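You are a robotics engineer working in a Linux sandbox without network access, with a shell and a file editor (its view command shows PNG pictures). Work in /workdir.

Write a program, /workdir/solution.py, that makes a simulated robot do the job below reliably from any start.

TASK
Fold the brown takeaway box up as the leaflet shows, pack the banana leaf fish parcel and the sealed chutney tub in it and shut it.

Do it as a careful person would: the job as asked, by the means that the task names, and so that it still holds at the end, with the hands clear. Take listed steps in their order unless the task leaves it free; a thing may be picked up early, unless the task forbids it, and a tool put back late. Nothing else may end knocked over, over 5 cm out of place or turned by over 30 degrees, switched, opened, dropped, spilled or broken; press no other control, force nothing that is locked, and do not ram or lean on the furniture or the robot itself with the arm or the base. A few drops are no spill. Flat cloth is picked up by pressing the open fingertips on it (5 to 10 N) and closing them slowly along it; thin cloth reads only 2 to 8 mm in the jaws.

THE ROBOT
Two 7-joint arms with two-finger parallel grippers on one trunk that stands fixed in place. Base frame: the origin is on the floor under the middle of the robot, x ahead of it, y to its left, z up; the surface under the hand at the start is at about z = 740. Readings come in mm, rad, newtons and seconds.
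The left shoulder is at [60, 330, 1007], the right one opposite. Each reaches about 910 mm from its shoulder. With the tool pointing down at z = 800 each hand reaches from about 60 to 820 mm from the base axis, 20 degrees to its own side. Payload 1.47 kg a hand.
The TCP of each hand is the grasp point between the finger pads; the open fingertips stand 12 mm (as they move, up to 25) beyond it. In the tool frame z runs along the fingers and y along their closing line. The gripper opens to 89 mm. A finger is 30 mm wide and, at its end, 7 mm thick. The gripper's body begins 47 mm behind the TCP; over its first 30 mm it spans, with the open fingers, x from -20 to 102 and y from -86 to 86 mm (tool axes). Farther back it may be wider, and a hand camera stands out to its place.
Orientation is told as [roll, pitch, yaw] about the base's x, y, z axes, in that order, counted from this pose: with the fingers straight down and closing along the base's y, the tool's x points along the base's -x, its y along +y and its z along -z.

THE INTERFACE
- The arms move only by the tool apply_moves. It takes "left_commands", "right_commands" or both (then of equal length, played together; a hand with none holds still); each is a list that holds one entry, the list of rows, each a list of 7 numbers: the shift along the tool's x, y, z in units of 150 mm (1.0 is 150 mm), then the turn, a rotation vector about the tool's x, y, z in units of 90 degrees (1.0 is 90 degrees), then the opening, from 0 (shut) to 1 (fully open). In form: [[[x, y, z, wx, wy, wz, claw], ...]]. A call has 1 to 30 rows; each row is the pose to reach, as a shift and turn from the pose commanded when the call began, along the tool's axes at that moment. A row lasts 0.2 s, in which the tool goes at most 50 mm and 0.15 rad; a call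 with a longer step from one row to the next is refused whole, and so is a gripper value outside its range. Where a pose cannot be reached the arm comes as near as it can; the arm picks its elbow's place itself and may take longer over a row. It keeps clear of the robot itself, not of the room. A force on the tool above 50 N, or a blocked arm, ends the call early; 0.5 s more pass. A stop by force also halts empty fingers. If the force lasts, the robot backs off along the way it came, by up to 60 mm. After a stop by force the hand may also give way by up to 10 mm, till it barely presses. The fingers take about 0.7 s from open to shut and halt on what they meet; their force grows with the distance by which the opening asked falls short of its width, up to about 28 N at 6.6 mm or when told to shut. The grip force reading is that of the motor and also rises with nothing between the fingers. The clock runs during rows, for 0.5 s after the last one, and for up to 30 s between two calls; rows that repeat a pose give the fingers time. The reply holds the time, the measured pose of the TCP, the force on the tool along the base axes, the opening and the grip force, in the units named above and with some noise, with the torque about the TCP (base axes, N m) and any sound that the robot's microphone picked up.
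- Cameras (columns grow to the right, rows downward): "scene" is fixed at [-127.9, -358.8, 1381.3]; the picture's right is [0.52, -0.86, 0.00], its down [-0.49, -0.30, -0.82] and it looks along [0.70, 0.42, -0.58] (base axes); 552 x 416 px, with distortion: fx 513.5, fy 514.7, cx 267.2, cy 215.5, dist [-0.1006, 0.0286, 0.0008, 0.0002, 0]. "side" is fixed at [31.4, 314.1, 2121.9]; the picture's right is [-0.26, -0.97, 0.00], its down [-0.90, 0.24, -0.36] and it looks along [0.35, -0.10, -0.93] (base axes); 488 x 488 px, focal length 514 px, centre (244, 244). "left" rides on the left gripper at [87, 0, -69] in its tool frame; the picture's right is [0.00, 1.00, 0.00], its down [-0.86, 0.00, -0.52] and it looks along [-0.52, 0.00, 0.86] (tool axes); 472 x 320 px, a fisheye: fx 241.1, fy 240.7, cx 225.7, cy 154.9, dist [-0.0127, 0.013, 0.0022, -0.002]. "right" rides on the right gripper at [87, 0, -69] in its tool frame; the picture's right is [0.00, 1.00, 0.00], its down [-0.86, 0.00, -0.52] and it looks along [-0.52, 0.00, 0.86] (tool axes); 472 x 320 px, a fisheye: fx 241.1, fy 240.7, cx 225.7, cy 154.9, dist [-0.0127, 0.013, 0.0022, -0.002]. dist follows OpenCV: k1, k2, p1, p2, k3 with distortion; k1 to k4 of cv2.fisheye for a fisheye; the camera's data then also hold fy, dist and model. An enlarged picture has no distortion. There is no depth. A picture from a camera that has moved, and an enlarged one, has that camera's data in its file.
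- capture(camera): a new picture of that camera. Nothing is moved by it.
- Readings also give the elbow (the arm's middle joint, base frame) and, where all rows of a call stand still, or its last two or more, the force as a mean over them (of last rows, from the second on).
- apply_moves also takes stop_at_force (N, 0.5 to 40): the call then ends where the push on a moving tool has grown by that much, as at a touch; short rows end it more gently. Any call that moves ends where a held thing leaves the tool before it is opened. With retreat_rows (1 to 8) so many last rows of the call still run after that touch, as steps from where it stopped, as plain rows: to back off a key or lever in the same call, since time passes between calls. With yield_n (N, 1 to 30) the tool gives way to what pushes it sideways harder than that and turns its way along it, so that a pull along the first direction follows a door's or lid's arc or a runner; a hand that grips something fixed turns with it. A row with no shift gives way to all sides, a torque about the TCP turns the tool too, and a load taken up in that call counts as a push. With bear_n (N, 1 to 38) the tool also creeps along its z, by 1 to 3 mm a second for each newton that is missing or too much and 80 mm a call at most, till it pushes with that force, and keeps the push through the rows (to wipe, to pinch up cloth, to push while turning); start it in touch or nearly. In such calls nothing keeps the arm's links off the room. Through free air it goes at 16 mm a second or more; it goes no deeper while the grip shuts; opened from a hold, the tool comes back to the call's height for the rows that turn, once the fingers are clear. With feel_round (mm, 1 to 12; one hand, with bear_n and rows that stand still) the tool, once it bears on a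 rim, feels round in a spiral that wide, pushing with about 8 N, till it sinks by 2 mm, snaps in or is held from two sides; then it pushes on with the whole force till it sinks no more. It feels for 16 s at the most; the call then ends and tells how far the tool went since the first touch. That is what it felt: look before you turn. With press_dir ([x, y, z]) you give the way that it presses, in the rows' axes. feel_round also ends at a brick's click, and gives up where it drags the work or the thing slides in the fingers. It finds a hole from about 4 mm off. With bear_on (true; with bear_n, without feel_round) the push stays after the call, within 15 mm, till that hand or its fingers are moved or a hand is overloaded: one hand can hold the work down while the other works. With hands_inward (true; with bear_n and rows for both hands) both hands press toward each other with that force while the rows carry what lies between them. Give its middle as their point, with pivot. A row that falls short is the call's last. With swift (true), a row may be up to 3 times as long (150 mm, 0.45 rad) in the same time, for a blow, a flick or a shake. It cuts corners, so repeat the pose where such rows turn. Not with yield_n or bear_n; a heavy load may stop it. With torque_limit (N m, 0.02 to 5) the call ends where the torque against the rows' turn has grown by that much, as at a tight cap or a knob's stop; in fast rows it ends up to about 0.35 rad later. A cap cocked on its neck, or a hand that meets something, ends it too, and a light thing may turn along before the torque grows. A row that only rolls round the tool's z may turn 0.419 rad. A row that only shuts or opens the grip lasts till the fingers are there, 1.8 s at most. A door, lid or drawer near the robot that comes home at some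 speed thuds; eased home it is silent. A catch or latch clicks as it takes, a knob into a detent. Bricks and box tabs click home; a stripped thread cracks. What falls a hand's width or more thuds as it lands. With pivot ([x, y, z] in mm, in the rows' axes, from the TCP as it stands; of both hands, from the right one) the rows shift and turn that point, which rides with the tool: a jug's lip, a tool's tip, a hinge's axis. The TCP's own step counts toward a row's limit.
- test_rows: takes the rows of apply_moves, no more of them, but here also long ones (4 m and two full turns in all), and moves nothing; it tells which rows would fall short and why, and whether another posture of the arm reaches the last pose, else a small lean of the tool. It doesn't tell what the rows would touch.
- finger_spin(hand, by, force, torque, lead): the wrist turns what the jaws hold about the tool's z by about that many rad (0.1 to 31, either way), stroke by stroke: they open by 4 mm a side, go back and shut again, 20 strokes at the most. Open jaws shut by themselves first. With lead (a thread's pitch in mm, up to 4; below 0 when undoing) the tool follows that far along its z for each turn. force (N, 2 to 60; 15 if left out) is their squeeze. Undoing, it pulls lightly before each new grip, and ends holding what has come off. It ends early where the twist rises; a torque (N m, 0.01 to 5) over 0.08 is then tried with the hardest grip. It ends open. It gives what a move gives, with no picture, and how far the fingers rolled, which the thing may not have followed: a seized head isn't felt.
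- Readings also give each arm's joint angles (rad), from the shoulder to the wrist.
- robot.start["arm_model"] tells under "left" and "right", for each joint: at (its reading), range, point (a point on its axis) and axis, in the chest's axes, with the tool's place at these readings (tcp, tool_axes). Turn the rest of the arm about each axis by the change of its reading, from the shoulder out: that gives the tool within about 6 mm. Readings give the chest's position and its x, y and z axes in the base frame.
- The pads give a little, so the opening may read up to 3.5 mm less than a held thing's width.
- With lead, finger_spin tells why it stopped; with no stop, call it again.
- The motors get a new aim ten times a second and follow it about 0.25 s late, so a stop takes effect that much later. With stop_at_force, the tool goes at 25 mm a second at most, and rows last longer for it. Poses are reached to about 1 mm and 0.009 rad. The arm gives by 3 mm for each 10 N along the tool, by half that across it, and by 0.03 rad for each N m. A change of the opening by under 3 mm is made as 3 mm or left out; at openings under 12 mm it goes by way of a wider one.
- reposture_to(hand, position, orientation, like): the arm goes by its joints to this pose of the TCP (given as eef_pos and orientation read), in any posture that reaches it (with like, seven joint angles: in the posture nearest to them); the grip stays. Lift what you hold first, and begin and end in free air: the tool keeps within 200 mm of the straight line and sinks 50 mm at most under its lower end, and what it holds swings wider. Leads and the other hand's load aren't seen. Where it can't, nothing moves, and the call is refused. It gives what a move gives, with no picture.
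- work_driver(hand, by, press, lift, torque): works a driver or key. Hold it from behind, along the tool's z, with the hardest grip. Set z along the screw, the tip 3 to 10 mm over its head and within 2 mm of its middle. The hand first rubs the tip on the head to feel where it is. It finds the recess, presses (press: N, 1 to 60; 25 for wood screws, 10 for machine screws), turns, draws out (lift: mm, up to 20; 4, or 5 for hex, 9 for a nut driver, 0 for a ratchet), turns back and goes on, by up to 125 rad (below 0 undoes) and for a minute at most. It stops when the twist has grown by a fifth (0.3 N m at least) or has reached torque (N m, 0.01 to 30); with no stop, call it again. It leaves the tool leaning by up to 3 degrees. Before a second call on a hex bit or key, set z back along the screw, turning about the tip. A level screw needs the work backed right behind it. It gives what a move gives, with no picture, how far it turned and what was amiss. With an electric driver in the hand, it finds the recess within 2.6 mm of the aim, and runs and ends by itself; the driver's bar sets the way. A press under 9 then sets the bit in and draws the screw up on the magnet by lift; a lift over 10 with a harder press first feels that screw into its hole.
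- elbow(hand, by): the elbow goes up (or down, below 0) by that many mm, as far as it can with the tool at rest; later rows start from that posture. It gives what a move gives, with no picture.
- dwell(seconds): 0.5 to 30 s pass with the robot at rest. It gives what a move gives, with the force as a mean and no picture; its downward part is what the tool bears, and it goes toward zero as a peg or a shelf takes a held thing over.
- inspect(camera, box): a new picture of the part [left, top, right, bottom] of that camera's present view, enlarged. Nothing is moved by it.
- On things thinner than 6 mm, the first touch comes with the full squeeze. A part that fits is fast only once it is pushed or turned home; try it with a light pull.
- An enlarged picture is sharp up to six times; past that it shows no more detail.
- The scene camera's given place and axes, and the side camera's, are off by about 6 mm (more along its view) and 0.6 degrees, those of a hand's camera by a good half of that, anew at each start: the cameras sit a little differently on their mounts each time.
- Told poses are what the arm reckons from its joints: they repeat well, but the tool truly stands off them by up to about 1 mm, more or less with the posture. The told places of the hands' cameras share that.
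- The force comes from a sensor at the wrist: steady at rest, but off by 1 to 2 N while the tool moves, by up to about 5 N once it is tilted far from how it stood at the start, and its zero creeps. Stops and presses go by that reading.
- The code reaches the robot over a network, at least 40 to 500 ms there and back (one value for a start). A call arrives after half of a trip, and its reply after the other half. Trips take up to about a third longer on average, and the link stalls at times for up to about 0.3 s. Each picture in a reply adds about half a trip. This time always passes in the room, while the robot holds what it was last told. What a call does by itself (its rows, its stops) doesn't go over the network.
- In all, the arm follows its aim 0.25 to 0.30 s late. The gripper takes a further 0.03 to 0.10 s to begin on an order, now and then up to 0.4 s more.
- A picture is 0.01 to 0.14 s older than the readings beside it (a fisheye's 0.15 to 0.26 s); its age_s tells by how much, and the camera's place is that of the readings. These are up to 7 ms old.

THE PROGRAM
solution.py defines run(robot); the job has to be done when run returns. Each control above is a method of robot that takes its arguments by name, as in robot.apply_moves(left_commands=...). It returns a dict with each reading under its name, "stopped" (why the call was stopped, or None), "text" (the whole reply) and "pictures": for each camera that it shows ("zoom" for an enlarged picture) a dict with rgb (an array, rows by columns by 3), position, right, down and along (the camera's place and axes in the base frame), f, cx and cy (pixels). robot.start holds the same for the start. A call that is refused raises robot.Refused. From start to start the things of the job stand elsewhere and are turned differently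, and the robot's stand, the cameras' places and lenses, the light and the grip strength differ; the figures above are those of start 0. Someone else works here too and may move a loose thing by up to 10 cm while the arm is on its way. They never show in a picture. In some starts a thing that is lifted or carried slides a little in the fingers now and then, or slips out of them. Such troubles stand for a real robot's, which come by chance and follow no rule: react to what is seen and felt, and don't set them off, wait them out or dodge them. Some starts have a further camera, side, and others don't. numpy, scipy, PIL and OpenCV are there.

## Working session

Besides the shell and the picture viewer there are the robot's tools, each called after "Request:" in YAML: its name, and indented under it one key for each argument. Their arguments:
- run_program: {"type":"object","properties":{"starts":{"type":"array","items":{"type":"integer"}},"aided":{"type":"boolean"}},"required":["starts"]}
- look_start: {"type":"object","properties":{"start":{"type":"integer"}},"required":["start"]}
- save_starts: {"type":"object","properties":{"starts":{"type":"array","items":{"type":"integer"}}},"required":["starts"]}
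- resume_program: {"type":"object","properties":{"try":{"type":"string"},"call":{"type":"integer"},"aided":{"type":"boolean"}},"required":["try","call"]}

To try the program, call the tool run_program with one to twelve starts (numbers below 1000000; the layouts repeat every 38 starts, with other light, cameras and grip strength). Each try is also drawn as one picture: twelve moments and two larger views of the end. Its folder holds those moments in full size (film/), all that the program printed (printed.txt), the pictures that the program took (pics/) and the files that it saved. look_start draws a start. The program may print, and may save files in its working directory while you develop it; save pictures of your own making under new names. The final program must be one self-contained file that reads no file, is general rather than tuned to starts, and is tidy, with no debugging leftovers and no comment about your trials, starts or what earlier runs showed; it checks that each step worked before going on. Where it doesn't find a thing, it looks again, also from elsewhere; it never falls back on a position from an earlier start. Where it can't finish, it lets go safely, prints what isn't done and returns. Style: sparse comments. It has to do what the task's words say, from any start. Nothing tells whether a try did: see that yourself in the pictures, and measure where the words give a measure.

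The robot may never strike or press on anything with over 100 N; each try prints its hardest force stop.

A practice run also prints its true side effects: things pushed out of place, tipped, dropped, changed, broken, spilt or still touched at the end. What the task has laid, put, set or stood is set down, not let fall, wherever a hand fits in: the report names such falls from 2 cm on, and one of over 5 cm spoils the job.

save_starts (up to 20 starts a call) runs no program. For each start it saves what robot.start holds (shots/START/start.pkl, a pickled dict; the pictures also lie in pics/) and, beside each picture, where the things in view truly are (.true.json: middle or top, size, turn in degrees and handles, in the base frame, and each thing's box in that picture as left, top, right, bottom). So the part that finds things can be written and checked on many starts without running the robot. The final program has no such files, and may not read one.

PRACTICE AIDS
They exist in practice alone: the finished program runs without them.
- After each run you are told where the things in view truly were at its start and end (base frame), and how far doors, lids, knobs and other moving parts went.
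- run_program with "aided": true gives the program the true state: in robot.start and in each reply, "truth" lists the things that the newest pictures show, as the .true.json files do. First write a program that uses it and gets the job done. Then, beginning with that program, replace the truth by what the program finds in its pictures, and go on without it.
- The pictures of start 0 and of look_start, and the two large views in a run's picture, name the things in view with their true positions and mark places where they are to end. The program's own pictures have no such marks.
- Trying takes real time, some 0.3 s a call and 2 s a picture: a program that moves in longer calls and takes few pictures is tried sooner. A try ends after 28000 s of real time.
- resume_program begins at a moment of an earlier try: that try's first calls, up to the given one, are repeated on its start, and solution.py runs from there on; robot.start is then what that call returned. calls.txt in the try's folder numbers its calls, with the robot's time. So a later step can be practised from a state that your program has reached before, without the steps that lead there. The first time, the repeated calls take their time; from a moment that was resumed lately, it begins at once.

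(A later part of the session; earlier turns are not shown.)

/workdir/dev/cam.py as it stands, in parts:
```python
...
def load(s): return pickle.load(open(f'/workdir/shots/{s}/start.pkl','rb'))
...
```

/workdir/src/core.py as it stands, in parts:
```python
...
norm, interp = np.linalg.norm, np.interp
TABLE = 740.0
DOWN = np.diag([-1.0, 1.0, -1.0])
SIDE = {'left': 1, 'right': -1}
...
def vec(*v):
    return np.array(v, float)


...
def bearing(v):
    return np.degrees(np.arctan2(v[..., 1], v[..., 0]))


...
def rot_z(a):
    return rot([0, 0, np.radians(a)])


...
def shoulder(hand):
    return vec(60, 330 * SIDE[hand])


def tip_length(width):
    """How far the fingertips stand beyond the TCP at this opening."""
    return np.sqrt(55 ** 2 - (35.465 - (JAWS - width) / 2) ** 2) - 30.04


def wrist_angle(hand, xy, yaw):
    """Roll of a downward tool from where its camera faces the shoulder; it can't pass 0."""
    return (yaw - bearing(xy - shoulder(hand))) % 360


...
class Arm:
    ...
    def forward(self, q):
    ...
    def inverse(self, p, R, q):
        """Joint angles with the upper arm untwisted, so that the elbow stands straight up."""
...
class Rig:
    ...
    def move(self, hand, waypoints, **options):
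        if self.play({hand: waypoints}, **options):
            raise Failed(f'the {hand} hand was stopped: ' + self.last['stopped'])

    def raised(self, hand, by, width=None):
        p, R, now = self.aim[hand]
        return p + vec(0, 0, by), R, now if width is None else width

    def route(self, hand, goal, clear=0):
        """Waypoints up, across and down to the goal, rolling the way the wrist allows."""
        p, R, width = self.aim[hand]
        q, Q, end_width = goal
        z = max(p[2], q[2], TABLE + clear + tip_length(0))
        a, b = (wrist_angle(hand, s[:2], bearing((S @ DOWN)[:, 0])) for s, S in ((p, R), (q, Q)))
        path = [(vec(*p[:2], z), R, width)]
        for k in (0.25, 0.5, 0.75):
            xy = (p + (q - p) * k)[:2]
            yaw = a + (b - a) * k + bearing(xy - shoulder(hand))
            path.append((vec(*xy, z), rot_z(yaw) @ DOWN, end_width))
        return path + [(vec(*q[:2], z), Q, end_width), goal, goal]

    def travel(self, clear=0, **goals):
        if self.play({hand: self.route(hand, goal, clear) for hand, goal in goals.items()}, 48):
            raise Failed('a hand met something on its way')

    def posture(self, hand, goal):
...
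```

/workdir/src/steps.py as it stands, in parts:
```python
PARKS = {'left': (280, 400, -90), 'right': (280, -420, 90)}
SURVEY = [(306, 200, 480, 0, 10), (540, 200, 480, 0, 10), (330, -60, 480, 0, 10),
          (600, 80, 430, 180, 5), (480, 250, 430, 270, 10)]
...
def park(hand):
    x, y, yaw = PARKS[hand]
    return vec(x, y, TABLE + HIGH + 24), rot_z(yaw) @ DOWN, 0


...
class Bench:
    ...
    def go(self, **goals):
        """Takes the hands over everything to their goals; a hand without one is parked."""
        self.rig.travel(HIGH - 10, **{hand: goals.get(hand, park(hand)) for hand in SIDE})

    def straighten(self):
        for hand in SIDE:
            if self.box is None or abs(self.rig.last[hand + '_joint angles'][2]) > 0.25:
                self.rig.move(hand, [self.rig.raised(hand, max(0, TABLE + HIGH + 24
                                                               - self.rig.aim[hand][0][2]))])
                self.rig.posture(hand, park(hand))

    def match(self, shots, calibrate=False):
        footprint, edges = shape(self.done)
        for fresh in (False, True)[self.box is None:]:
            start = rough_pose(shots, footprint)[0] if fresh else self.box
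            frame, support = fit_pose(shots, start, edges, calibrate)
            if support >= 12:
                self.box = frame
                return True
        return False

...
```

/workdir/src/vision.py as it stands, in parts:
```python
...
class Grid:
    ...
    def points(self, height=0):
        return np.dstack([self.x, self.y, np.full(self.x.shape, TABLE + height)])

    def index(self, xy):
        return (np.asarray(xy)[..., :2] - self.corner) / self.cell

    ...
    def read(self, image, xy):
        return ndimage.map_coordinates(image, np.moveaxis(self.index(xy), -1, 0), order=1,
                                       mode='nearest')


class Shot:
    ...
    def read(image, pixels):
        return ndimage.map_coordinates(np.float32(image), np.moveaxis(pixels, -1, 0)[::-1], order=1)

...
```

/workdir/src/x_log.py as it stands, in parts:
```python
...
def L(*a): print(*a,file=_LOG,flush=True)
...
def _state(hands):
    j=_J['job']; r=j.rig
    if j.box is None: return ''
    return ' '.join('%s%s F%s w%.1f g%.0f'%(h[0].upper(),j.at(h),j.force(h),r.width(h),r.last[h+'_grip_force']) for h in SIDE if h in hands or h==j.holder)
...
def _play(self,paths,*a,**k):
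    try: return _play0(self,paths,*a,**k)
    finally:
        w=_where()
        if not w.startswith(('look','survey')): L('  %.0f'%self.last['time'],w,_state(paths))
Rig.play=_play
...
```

Request:
run_program:
  starts: [0,28,15,4]
  aided: true

```text
start 0: the program ran to its end; ended at 29 s after 9 calls; force stops 0; side effects: none; picture: runs/053_start0/film.png
truly, at the start (base frame, mm): brown takeaway box middle [445.0, 88.0, 741.0], turned -76.0 degrees; banana leaf fish parcel middle [596.0, -158.0, 758.0], turned -8.0 degrees; brown takeaway box inside top [447.0, 88.0, 743.0], turned -76.0 degrees; sealed chutney tub middle [582.0, -253.0, 760.0], turned -8.0 degrees; small steel tray middle [591.0, -194.0, 746.0], turned -8.0 degrees; brown takeaway box right side middle [474.0, -33.0, 741.0], turned to 0.0 degrees (shut 90.0, open 0.0); brown takeaway box right front ear middle [365.0, -60.0, 741.0], turned to -0.0 degrees (shut 90.0, open 0.0); brown takeaway box left side middle [415.0, 208.0, 741.0], turned to 0.0 degrees (shut 90.0, open 0.0); brown takeaway box left back ear middle [524.0, 234.0, 741.0], turned to 0.0 degrees (shut 90.0, open 0.0); brown takeaway box left front ear middle [306.0, 181.0, 741.0], turned to -0.0 degrees (shut 90.0, open 0.0); brown takeaway box right back ear middle [582.0, -7.0, 741.0], turned to 0.0 degrees (shut 90.0, open 0.0); brown takeaway box back wall middle [553.0, 114.0, 741.0], turned to -0.0 degrees (shut 90.0, open 0.0); brown takeaway box front wall middle [336.0, 61.0, 741.0], turned to -0.0 degrees (shut 90.0, open 0.0); brown takeaway box wall top middle [309.0, 54.0, 741.0], turned to -0.0 degrees (shut 90.0, open 0.0); brown takeaway box inner wall middle [282.0, 48.0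, 741.0], turned to -0.0 degrees (shut 90.0, open 0.0); brown takeaway box left lid wing middle [633.0, 251.0, 741.0], turned to 0.0 degrees (shut 90.0, open 0.0)
truly, at the end (base frame, mm): brown takeaway box middle [445.0, 88.0, 741.0], turned -76.0 degrees; banana leaf fish parcel middle [596.0, -158.0, 758.0], turned -8.0 degrees; brown takeaway box inside top [447.0, 88.0, 743.0], turned -76.0 degrees; sealed chutney tub middle [582.0, -253.0, 760.0], turned -8.0 degrees; brown takeaway box left lid wing middle [633.0, 251.0, 741.0], turned to 0.0 degrees (shut 90.0, open 0.0); brown takeaway box lid middle [657.0, 139.0, 741.0], turned to 0.0 degrees (shut 90.0, open 0.0); brown takeaway box left back ear middle [524.0, 234.0, 741.0], turned to 0.0 degrees (shut 90.0, open 0.0); brown takeaway box back wall middle [553.0, 114.0, 741.0], turned to -0.0 degrees (shut 90.0, open 0.0); brown takeaway box lid flap middle [756.0, 163.0, 741.0], turned to 0.0 degrees (shut 90.0, open 0.0); brown takeaway box left side middle [415.0, 208.0, 741.0], turned to 0.0 degrees (shut 90.0, open 0.0); brown takeaway box right lid wing middle [687.0, 29.0, 741.0], turned to 0.0 degrees (shut 90.0, open 0.0); takeaway box leaflet middle [725.0, 494.0, 873.0], turned -94.0 degrees; brown takeaway box right back ear middle [582.0, -7.0, 741.0], turned to 0.0 degrees (shut 90.0, open 0.0)
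truly, parts that move: brown takeaway box right side turns from 90 (shut) to 0 (open) degrees: 0 at the start, 0 to 0 on the way, 0 at the end; brown takeaway box right front ear turns from 90 (shut) to 0 (open) degrees: -0 at the start, -0 to -0 on the way, -0 at the end; brown takeaway box left side turns from 90 (shut) to 0 (open) degrees: 0 at the start, 0 to 0 on the way, 0 at the end; brown takeaway box left back ear turns from 90 (shut) to 0 (open) degrees: 0 at the start, 0 to 0 on the way, 0 at the end; brown takeaway box left front ear turns from 90 (shut) to 0 (open) degrees: -0 at the start, -0 to -0 on the way, -0 at the end; brown takeaway box right back ear turns from 90 (shut) to 0 (open) degrees: 0 at the start, 0 to 0 on the way, 0 at the end; brown takeaway box back wall turns from 90 (shut) to 0 (open) degrees: -0 at the start, -0 to -0 on the way, -0 at the end; brown takeaway box front wall turns from 90 (shut) to 0 (open) degrees: -0 at the start, -0 to -0 on the way, -0 at the end
first side: an arm could not follow its path
Not done: first side, second side, left ears, right ears, front wall, flap, left wing, right wing, back wall, lid

start 28: the program ran to its end; ended at 28 s after 9 calls; force stops 0; side effects: none; picture: runs/053_start28/film.png
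truly, at the start (base frame, mm): brown takeaway box middle [394.0, 131.0, 741.0], turned -92.0 degrees; banana leaf fish parcel middle [328.0, -192.0, 758.0], turned 137.0 degrees; brown takeaway box inside top [396.0, 131.0, 743.0], turned -92.0 degrees; sealed chutney tub middle [393.0, -122.0, 760.0], turned 137.0 degrees; small steel tray middle [352.0, -166.0, 746.0], turned 137.0 degrees; brown takeaway box back wall middle [506.0, 127.0, 741.0], turned to -0.0 degrees (shut 90.0, open 0.0); brown takeaway box right back ear middle [501.0, 4.0, 741.0], turned to 0.0 degrees (shut 90.0, open 0.0); brown takeaway box right side middle [390.0, 7.0, 741.0], turned to 0.0 degrees (shut 90.0, open 0.0); brown takeaway box left side middle [398.0, 255.0, 741.0], turned to 0.0 degrees (shut 90.0, open 0.0); brown takeaway box left back ear middle [509.0, 251.0, 741.0], turned to 0.0 degrees (shut 90.0, open 0.0); brown takeaway box front wall middle [282.0, 135.0, 741.0], turned to -0.0 degrees (shut 90.0, open 0.0); brown takeaway box left front ear middle [286.0, 259.0, 741.0], turned to -0.0 degrees (shut 90.0, open 0.0); brown takeaway box lid middle [612.0, 124.0, 741.0], turned to 0.0 degrees (shut 90.0, open 0.0); brown takeaway box wall top middle [254.0, 136.0, 741.0], turned to -0.0 degrees (shut 90.0, open 0.0); brown takeaway box right front ear middle [277.0, 11.0, 741.0], turned to -0.0 degrees (shut 90.0, open 0.0); brown takeaway box right lid wing middle [612.0, 10.0, 741.0], turned to 0.0 degrees (shut 90.0, open 0.0)
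truly, at the end (base frame, mm): brown takeaway box middle [394.0, 131.0, 741.0], turned -92.0 degrees; banana leaf fish parcel middle [328.0, -192.0, 758.0], turned 137.0 degrees; brown takeaway box inside top [396.0, 131.0, 743.0], turned -92.0 degrees; sealed chutney tub middle [393.0, -122.0, 760.0], turned 137.0 degrees; brown takeaway box left lid wing middle [619.0, 238.0, 741.0], turned to 0.0 degrees (shut 90.0, open 0.0); brown takeaway box lid middle [612.0, 124.0, 741.0], turned to 0.0 degrees (shut 90.0, open 0.0); brown takeaway box left back ear middle [509.0, 251.0, 741.0], turned to 0.0 degrees (shut 90.0, open 0.0); small steel tray middle [352.0, -166.0, 746.0], turned 137.0 degrees; brown takeaway box back wall middle [506.0, 127.0, 741.0], turned to -0.0 degrees (shut 90.0, open 0.0); brown takeaway box lid flap middle [714.0, 120.0, 741.0], turned to 0.0 degrees (shut 90.0, open 0.0); brown takeaway box right lid wing middle [612.0, 10.0, 741.0], turned to 0.0 degrees (shut 90.0, open 0.0)
truly, parts that move: brown takeaway box back wall turns from 90 (shut) to 0 (open) degrees: -0 at the start, -0 to -0 on the way, -0 at the end; brown takeaway box right back ear turns from 90 (shut) to 0 (open) degrees: 0 at the start, 0 to 0 on the way, 0 at the end; brown takeaway box right side turns from 90 (shut) to 0 (open) degrees: 0 at the start, 0 to 0 on the way, 0 at the end; brown takeaway box left side turns from 90 (shut) to 0 (open) degrees: 0 at the start, 0 to 0 on the way, 0 at the end; brown takeaway box left back ear turns from 90 (shut) to 0 (open) degrees: 0 at the start, 0 to 0 on the way, 0 at the end; brown takeaway box front wall turns from 90 (shut) to 0 (open) degrees: -0 at the start, -0 to -0 on the way, -0 at the end; brown takeaway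 box left front ear turns from 90 (shut) to 0 (open) degrees: -0 at the start, -0 to -0 on the way, -0 at the end; brown takeaway box lid turns from 90 (shut) to 0 (open) degrees: 0 at the start, 0 to 0 on the way, 0 at the end
first side: an arm could not follow its path
Not done: first side, second side, left ears, right ears, front wall, flap, left wing, right wing, back wall, lid

start 15: the program ran to its end; ended at 28 s after 9 calls; force stops 0; side effects: none; picture: runs/053_start15/film.png
truly, at the start (base frame, mm): brown takeaway box middle [458.0, 126.0, 741.0], turned 33.0 degrees; banana leaf fish parcel middle [515.0, -230.0, 758.0], turned 11.0 degrees; brown takeaway box inside top [457.0, 127.0, 743.0], turned 33.0 degrees; sealed chutney tub middle [535.0, -324.0, 760.0], turned 11.0 degrees; small steel tray middle [523.0, -266.0, 746.0], turned 11.0 degrees; brown takeaway box back wall middle [397.0, 220.0, 741.0], turned to -0.0 degrees (shut 90.0, open 0.0); brown takeaway box left side middle [353.0, 59.0, 741.0], turned to 0.0 degrees (shut 90.0, open 0.0); brown takeaway box right side middle [562.0, 193.0, 741.0], turned to -0.0 degrees (shut 90.0, open 0.0); brown takeaway box left back ear middle [293.0, 152.0, 741.0], turned to 0.0 degrees (shut 90.0, open 0.0); brown takeaway box right back ear middle [502.0, 286.0, 741.0], turned to 0.0 degrees (shut 90.0, open 0.0); brown takeaway box front wall middle [518.0, 31.0, 741.0], turned to -0.0 degrees (shut 90.0, open 0.0); brown takeaway box wall top middle [533.0, 8.0, 741.0], turned to -0.0 degrees (shut 90.0, open 0.0); brown takeaway box lid middle [340.0, 309.0, 741.0], turned to 0.0 degrees (shut 90.0, open 0.0); brown takeaway box left front ear middle [414.0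, -36.0, 741.0], turned to -0.0 degrees (shut 90.0, open 0.0); brown takeaway box right front ear middle [623.0, 98.0, 741.0], turned to -0.0 degrees (shut 90.0, open 0.0); brown takeaway box inner wall middle [548.0, -16.0, 741.0], turned to 0.0 degrees (shut 90.0, open 0.0)
truly, at the end (base frame, mm): brown takeaway box middle [458.0, 126.0, 741.0], turned 33.0 degrees; banana leaf fish parcel middle [515.0, -230.0, 758.0], turned 11.0 degrees; brown takeaway box inside top [457.0, 127.0, 743.0], turned 33.0 degrees; sealed chutney tub middle [535.0, -324.0, 760.0], turned 11.0 degrees; brown takeaway box right side middle [562.0, 193.0, 741.0], turned to -0.0 degrees (shut 90.0, open 0.0); brown takeaway box right front ear middle [623.0, 98.0, 741.0], turned to -0.0 degrees (shut 90.0, open 0.0); brown takeaway box right back ear middle [502.0, 286.0, 741.0], turned to 0.0 degrees (shut 90.0, open 0.0); small steel tray middle [523.0, -266.0, 746.0], turned 11.0 degrees; brown takeaway box front wall middle [518.0, 31.0, 741.0], turned to -0.0 degrees (shut 90.0, open 0.0); brown takeaway box wall top middle [533.0, 8.0, 741.0], turned to -0.0 degrees (shut 90.0, open 0.0); brown takeaway box back wall middle [397.0, 220.0, 741.0], turned to -0.0 degrees (shut 90.0, open 0.0)
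truly, parts that move: brown takeaway box back wall turns from 90 (shut) to 0 (open) degrees: -0 at the start, -0 to -0 on the way, -0 at the end; brown takeaway box left side turns from 90 (shut) to 0 (open) degrees: 0 at the start, 0 to 0 on the way, 0 at the end; brown takeaway box right side turns from 90 (shut) to 0 (open) degrees: -0 at the start, -0 to -0 on the way, -0 at the end; brown takeaway box left back ear turns from 90 (shut) to 0 (open) degrees: 0 at the start, 0 to 0 on the way, 0 at the end; brown takeaway box right back ear turns from 90 (shut) to 0 (open) degrees: 0 at the start, 0 to 0 on the way, 0 at the end; brown takeaway box front wall turns from 90 (shut) to 0 (open) degrees: -0 at the start, -0 to -0 on the way, -0 at the end; brown takeaway box wall top turns from 90 (shut) to 0 (open) degrees: -0 at the start, -0 to -0 on the way, -0 at the end; brown takeaway box lid turns from 90 (shut) to 0 (open) degrees: 0 at the start, 0 to 0 on the way, 0 at the end
first side: an arm could not follow its path
Not done: first side, second side, left ears, right ears, front wall, flap, left wing, right wing, back wall, lid

start 4: the program ran to its end; ended at 28 s after 9 calls; force stops 0; side effects: none; picture: runs/053_start4/film.png
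truly, at the start (base frame, mm): brown takeaway box middle [430.0, 62.0, 741.0], turned -98.0 degrees; banana leaf fish parcel middle [394.0, -151.0, 758.0], turned -10.0 degrees; brown takeaway box inside top [432.0, 61.0, 743.0], turned -98.0 degrees; sealed chutney tub middle [377.0, -246.0, 760.0], turned -10.0 degrees; brown takeaway box left side middle [447.0, 184.0, 741.0], turned to 0.0 degrees (shut 90.0, open 0.0); brown takeaway box left back ear middle [558.0, 169.0, 741.0], turned to 0.0 degrees (shut 90.0, open 0.0); brown takeaway box left front ear middle [336.0, 200.0, 741.0], turned to -0.0 degrees (shut 90.0, open 0.0); small steel tray middle [388.0, -187.0, 746.0], turned -10.0 degrees; brown takeaway box back wall middle [541.0, 46.0, 741.0], turned to -0.0 degrees (shut 90.0, open 0.0); brown takeaway box front wall middle [319.0, 77.0, 741.0], turned to -0.0 degrees (shut 90.0, open 0.0); brown takeaway box wall top middle [291.0, 81.0, 741.0], turned to -0.0 degrees (shut 90.0, open 0.0); brown takeaway box inner wall middle [264.0, 85.0, 741.0], turned to -0.0 degrees (shut 90.0, open 0.0); brown takeaway box right side middle [413.0, -61.0, 741.0], turned to 0.0 degrees (shut 90.0, open 0.0); brown takeaway box left lid wing middle [665.0, 143.0, 741.0], turned to 0.0 degrees (shut 90.0, open 0.0); brown takeaway box right back ear middle [523.0, -77.0, 741.0], turned to 0.0 degrees (shut 90.0, open 0.0); brown takeaway box lid middle [646.0, 31.0, 741.0], turned to 0.0 degrees (shut 90.0, open 0.0)
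truly, at the end (base frame, mm): brown takeaway box middle [430.0, 62.0, 741.0], turned -98.0 degrees; banana leaf fish parcel middle [394.0, -151.0, 758.0], turned -10.0 degrees; brown takeaway box inside top [432.0, 61.0, 743.0], turned -98.0 degrees; sealed chutney tub middle [377.0, -246.0, 760.0], turned -10.0 degrees; brown takeaway box left back ear middle [558.0, 169.0, 741.0], turned to 0.0 degrees (shut 90.0, open 0.0); brown takeaway box left lid wing middle [665.0, 143.0, 741.0], turned to 0.0 degrees (shut 90.0, open 0.0); small steel tray middle [388.0, -187.0, 746.0], turned -10.0 degrees; brown takeaway box left side middle [447.0, 184.0, 741.0], turned to 0.0 degrees (shut 90.0, open 0.0); brown takeaway box back wall middle [541.0, 46.0, 741.0], turned to -0.0 degrees (shut 90.0, open 0.0); brown takeaway box lid middle [646.0, 31.0, 741.0], turned to 0.0 degrees (shut 90.0, open 0.0)
truly, parts that move: brown takeaway box left side turns from 90 (shut) to 0 (open) degrees: 0 at the start, 0 to 0 on the way, 0 at the end; brown takeaway box left back ear turns from 90 (shut) to 0 (open) degrees: 0 at the start, 0 to 0 on the way, 0 at the end; brown takeaway box left front ear turns from 90 (shut) to 0 (open) degrees: -0 at the start, -0 to -0 on the way, -0 at the end; brown takeaway box back wall turns from 90 (shut) to 0 (open) degrees: -0 at the start, -0 to -0 on the way, -0 at the end; brown takeaway box front wall turns from 90 (shut) to 0 (open) degrees: -0 at the start, -0 to -0 on the way, -0 at the end; brown takeaway box wall top turns from 90 (shut) to 0 (open) degrees: -0 at the start, -0 to -0 on the way, -0 at the end; brown takeaway box inner wall turns from 90 (shut) to 0 (open) degrees: -0 at the start, -0 to -0 on the way, -0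 at the end; brown takeaway box right side turns from 90 (shut) to 0 (open) degrees: 0 at the start, 0 to 0 on the way, 0 at the end
first side: an arm could not follow its path
Not done: first side, second side, left ears, right ears, front wall, flap, left wing, right wing, back wall, lid
```

```bash
cd /workdir; cut -c1-700 runs/053_start0/log.txt; cut -c1-200 runs/053_start0/calls.txt
```

```text
== first side t=0
  1 straighten:691<look:715 
  8 straighten:691<look:715 
    !! ['left hand out of reach, approached as far as the arm can: row 9 (row 9: the arm is stretched; short by 8.0 mm and 0.017 rad)'] [0.295, 0.815, -0.426, 0.319, 0.37, 2.183, -2.978] [-0.389, -0.84, 0.0, 2.435, 0.0, 1.545, 1.18]
  FAILED an arm could not follow its path
    !! ['left hand out of reach, approached as far as the arm can: row 4 (row 4: the arm is stretched; short by 11.0 mm and 0.0 rad)'] [0.305, 0.791, -0.426, 0.36, 0.358, 2.166, -2.985] [-0.389, -0.84, 0.0, 2.435, 0.0, 1.545, 1.18]
  28 back_off:1012<_back:1116 
1 0.9 s apply_moves
2 6.5 s reposture_to
3 8.0 s apply_moves
4 13.1 s reposture_to
5 20.1 s apply_moves
6 22.9 s apply_moves
7 23.3 s capture
8 26.8 s apply_moves
9 28.5 s apply_moves
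```

```bash
cd /workdir/src; cat > /tmp/k.py <<'E'
exec(open('/workdir/src/tv.py').read())
S=load(0); A=Arm(S['arm_model']['left'],np.array(S['chest position']))
print(np.array(S['arm_model']['left']['range']).round(2).tolist())
print(A.points.round(0),A.p)
for z in (0,100,150,200,250,290,330,380,430):
    out=[]
    for r in range(200,800,10):
        q=A.inverse(vec(60+r,330,764+z),DOWN,vec(0,.2,0,2,0,.8,0)); p,_,_=A.forward(q)
        if norm(p-vec(60+r,330,764+z))<1: out.append((r,q))
    ok=[r for r,q in out if q[3]>.6]
    print(z,'max',out[-1][0],out[-1][1][[1,3,5]],'J4>.6',ok[-1],'near',out[0][0],out[0][1][[1,3,5]])
E
python3 /tmp/k.py
```

```text
[[-3.05, 3.05], [-2.02, 2.06], [-3.05, 3.05], [-0.05, 3.16], [-3.05, 3.05], [-1.66, 3.11], [-3.05, 3.05]]
[[  60.  330. 1007.]
 [  60.  330. 1007.]
 [  -3.  382. 1288.]
 [  43.  361. 1302.]
 [ 360.  211. 1291.]
 [ 360.  211. 1291.]
 [ 428.  177. 1194.]] [ 427.7  176.9 1043.8]
0 max 720 [1.26 0.64 1.24] J4>.6 720 near 200 [-0.47  3.19  0.42]
100 max 710 [1.08 0.68 1.38] J4>.6 710 near 200 [-0.96  3.06  1.04]
150 max 700 [1.   0.68 1.46] J4>.6 700 near 200 [-1.03  2.94  1.23]
200 max 690 [0.99 0.55 1.6 ] J4>.6 680 near 200 [-1.04  2.81  1.38]
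250 max 670 [0.89 0.59 1.67] J4>.6 660 near 200 [-1.02  2.65  1.51]
290 max 650 [0.8  0.62 1.72] J4>.6 650 near 200 [-0.99  2.53  1.6 ]
330 max 630 [0.77 0.56 1.82] J4>.6 620 near 200 [-0.94  2.39  1.69]
380 max 600 [0.76 0.4  1.98] J4>.6 590 near 200 [-0.87  2.21  1.81]
430 max 560 [0.66 0.4  2.08] J4>.6 550 near 200 [-0.79  2.01  1.92]
```

```bash
cd /workdir/src; python3 - <<'E'
s=open('core.py').read()
a=s.index("        z = max(p[2], q[2], TABLE + clear"); b=s.index("    def travel(")
s=s[:a]+'''        a, b = (wrist_angle(hand, s[:2], bearing((S @ DOWN)[:, 0])) for s, S in ((p, R), (q, Q)))
        path = []
        for k in np.linspace(0, 1, 5):
            x, y, z = p + (q - p) * k
            out = vec(x, y) - shoulder(hand)
            ceiling = TABLE + interp(norm(out), [500, 610, 660, 700], [450, 320, 220, 120])
            z = max(z, min(ceiling, max(p[2], q[2], TABLE + clear + tip_length(0))))
            upright = rot_z(a + (b - a) * k + bearing(out)) @ DOWN
            path.append((vec(x, y, z), {0: R, 1: Q}.get(k, upright), end_width if k else width))
        return path + [goal, goal]

'''+s[b:]
open('core.py','w').write(s)
s=open('steps.py').read()
s=s.replace("[(306, 200, 480, 0, 10), (540, 200, 480, 0, 10), (330, -60, 480, 0, 10),","[(300, 200, 460, 0, 10), (500, 200, 460, 0, 10), (330, -60, 460, 0, 10),")
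a=s.index("    def straighten("); b=s.index("    def match(")
s=s[:a]+'''    def straighten(self):
        """Stands the elbows straight up, which leaves the most room between the arms."""
        for hand in SIDE:
            if self.room is None:
                low = park(hand)[0][2] - self.rig.aim[hand][0][2]
                self.rig.move(hand, [self.rig.raised(hand, max(low, 0))])
            elif abs(self.rig.last[hand + '_joint angles'][2]) > 0.25:
                self.go()
            else:
                continue
            self.rig.posture(hand, park(hand))

'''+s[b:]
open('steps.py','w').write(s)
s=open('x_log.py').read()
s=s.replace("""        if not w.startswith(('look','survey')): L('  %.0f'%self.last['time'],w,_state(paths))""","""        go=_sys._getframe(1).f_code.co_name=='travel'
        L('  %.0f'%self.last['time'],w,'' if w.startswith(('look','survey')) else _state(paths),'J3 %.2f %.2f'%tuple(self.last[h+'_joint angles'][2] for h in SIDE) if go else '')""")
open('x_log.py','w').write(s)
E
./build.sh core.py vision.py room.py plan.py steps.py main.py x_log.py
```

```text
(no output)
```

Request:
run_program:
  starts: [0]
  aided: true

```text
start 0: the program crashed; ended at 515 s after 151 calls; force stops 0; side effects: none; picture: runs/054_start0/film.png
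truly, at the start (base frame, mm): brown takeaway box middle [445.0, 88.0, 741.0], turned -76.0 degrees; banana leaf fish parcel middle [596.0, -158.0, 758.0], turned -8.0 degrees; brown takeaway box inside top [447.0, 88.0, 743.0], turned -76.0 degrees; sealed chutney tub middle [582.0, -253.0, 760.0], turned -8.0 degrees; small steel tray middle [591.0, -194.0, 746.0], turned -8.0 degrees; brown takeaway box right side middle [474.0, -33.0, 741.0], turned to 0.0 degrees (shut 90.0, open 0.0); brown takeaway box right front ear middle [365.0, -60.0, 741.0], turned to -0.0 degrees (shut 90.0, open 0.0); brown takeaway box left side middle [415.0, 208.0, 741.0], turned to 0.0 degrees (shut 90.0, open 0.0); brown takeaway box left back ear middle [524.0, 234.0, 741.0], turned to 0.0 degrees (shut 90.0, open 0.0); brown takeaway box left front ear middle [306.0, 181.0, 741.0], turned to -0.0 degrees (shut 90.0, open 0.0); brown takeaway box right back ear middle [582.0, -7.0, 741.0], turned to 0.0 degrees (shut 90.0, open 0.0); brown takeaway box back wall middle [553.0, 114.0, 741.0], turned to -0.0 degrees (shut 90.0, open 0.0); brown takeaway box front wall middle [336.0, 61.0, 741.0], turned to -0.0 degrees (shut 90.0, open 0.0); brown takeaway box wall top middle [309.0, 54.0, 741.0], turned to -0.0 degrees (shut 90.0, open 0.0); brown takeaway box inner wall middle [282.0, 48.0, 741.0], turned to -0.0 degrees (shut 90.0, open 0.0); brown takeaway box left lid wing middle [633.0, 251.0, 741.0], turned to 0.0 degrees (shut 90.0, open 0.0)
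truly, at the end (base frame, mm): brown takeaway box middle [551.0, 80.0, 741.0], turned -90.0 degrees; banana leaf fish parcel middle [596.0, -158.0, 758.0], turned -8.0 degrees; brown takeaway box inside top [553.0, 80.0, 743.0], turned -90.0 degrees; sealed chutney tub middle [582.0, -253.0, 760.0], turned -8.0 degrees; brown takeaway box wall top middle [467.0, 79.0, 792.0], turned to 85.0 degrees (shut 90.0, open 0.0); brown takeaway box left back ear middle [636.0, 152.0, 767.0], turned to 85.3 degrees (shut 90.0, open 0.0); brown takeaway box inner wall middle [471.0, 79.0, 768.0], turned to 94.1 degrees (shut 90.0, open 0.0); brown takeaway box front wall middle [464.0, 79.0, 767.0], turned to 89.4 degrees (shut 90.0, open 0.0); brown takeaway box left side middle [550.0, 179.0, 767.0], turned to 89.0 degrees (shut 90.0, open 0.0); brown takeaway box right front ear middle [468.0, 9.0, 767.0], turned to 89.6 degrees (shut 90.0, open 0.0); brown takeaway box right back ear middle [637.0, 9.0, 767.0], turned to 85.4 degrees (shut 90.0, open 0.0); brown takeaway box left front ear middle [467.0, 149.0, 767.0], turned to 89.6 degrees (shut 90.0, open 0.0); brown takeaway box right side middle [552.0, -20.0, 767.0], turned to 89.0 degrees (shut 90.0, open 0.0); brown takeaway box back wall middle [663.0, 80.0, 742.0], turned to 0.0 degrees (shut 90.0, open 0.0); brown takeaway box lid middle [769.0, 81.0, 742.0], turned to -0.0 degrees (shut 90.0, open 0.0); brown takeaway box left lid wing middle [772.0, 195.0, 742.0], turned to 0.1 degrees (shut 90.0, open 0.0)
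truly, parts that move: brown takeaway box right side turns from 90 (shut) to 0 (open) degrees: 0 at the start, 0 to 145.8 on the way, 89 at the end; brown takeaway box right front ear turns from 90 (shut) to 0 (open) degrees: -0 at the start, -27 to 147.3 on the way, 89.6 at the end; brown takeaway box left side turns from 90 (shut) to 0 (open) degrees: 0 at the start, 0 to 146.6 on the way, 89 at the end; brown takeaway box left back ear turns from 90 (shut) to 0 (open) degrees: 0 at the start, -27.9 to 144 on the way, 85.3 at the end; brown takeaway box left front ear turns from 90 (shut) to 0 (open) degrees: -0 at the start, -27.9 to 147.9 on the way, 89.6 at the end; brown takeaway box right back ear turns from 90 (shut) to 0 (open) degrees: 0 at the start, -26.9 to 144.3 on the way, 85.4 at the end; brown takeaway box back wall turns from 90 (shut) to 0 (open) degrees: -0 at the start, -0.1 to 0.2 on the way, 0 at the end; brown takeaway box front wall turns from 90 (shut) to 0 (open) degrees: -0 at the start, -0 to 90.6 on the way, 89.4 at the end
left ears: an ear slipped off the finger
flap: an arm could not follow its path
Traceback (most recent call last):
  File "solution.py", line 1024, in attempt
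    self.look()
    ~~~~~~~~~^^
  File "solution.py", line 722, in look
    self.straighten()
    ~~~~~~~~~~~~~~~^^
  File "solution.py", line 697, in straighten
    self.go()
    ~~~~~~~^^
  File "solution.py", line 688, in go
    self.rig.travel(HIGH - 10, **{hand: goals.get(hand, park(hand)) for hand in SIDE})
    ~~~~~~~~~~~~~~~^^^^^^^^^^^^^^^^^^^^^^^^^^^^^^^^^^^^^^^^^^^^^^^^^^^^^^^^^^^^^^^^^^^
  File "solution.py", line 232, in travel
    if self.play({hand: self.route(hand, goal, clear) for hand, goal in goals.items()}, 48):
       ~~~~~~~~~^^^^^^^^^^^^^^^^^^^^^^^^^^^^^^^^^^^^^^^^^^^^^^^^^^^^^^^^^^^^^^^^^^^^^^^^^^^
  File "solution.py", line 1094, in _play
    try: return _play0(self,paths,*a,**k)
                ~~~~~~^^^^^^^^^^^^^^^^^^^
  File "solution.py", line 203, in play
    raise Failed('an arm could not follow its path')
<run_path>.Failed: an arm could not follow its path

During handling of the above exception, another exception occurred:

Traceback (most recent call last):
  File "solution.py", line 1052, in run
    job.attempt(*step)
    ~~~~~~~~~~~^^^^^^^
  File "solution.py", line 1118, in _att
    def _att(self,name,*a): L('==',name,'t=%.0f'%self.rig.last['time']); return _att0(self,name,*a)
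                                                                                ~~~~~^^^^^^^^^^^^^^
  File "solution.py", line 1032, in attempt
    self.back_off()
    ~~~~~~~~~~~~~^^
  File "solution.py", line 1123, in _back
    if _J['fails']>MAXFAIL: raise SystemError('dev stop')
                            ^^^^^^^^^^^^^^^^^^^^^^^^^^^^^
SystemError: dev stop
```

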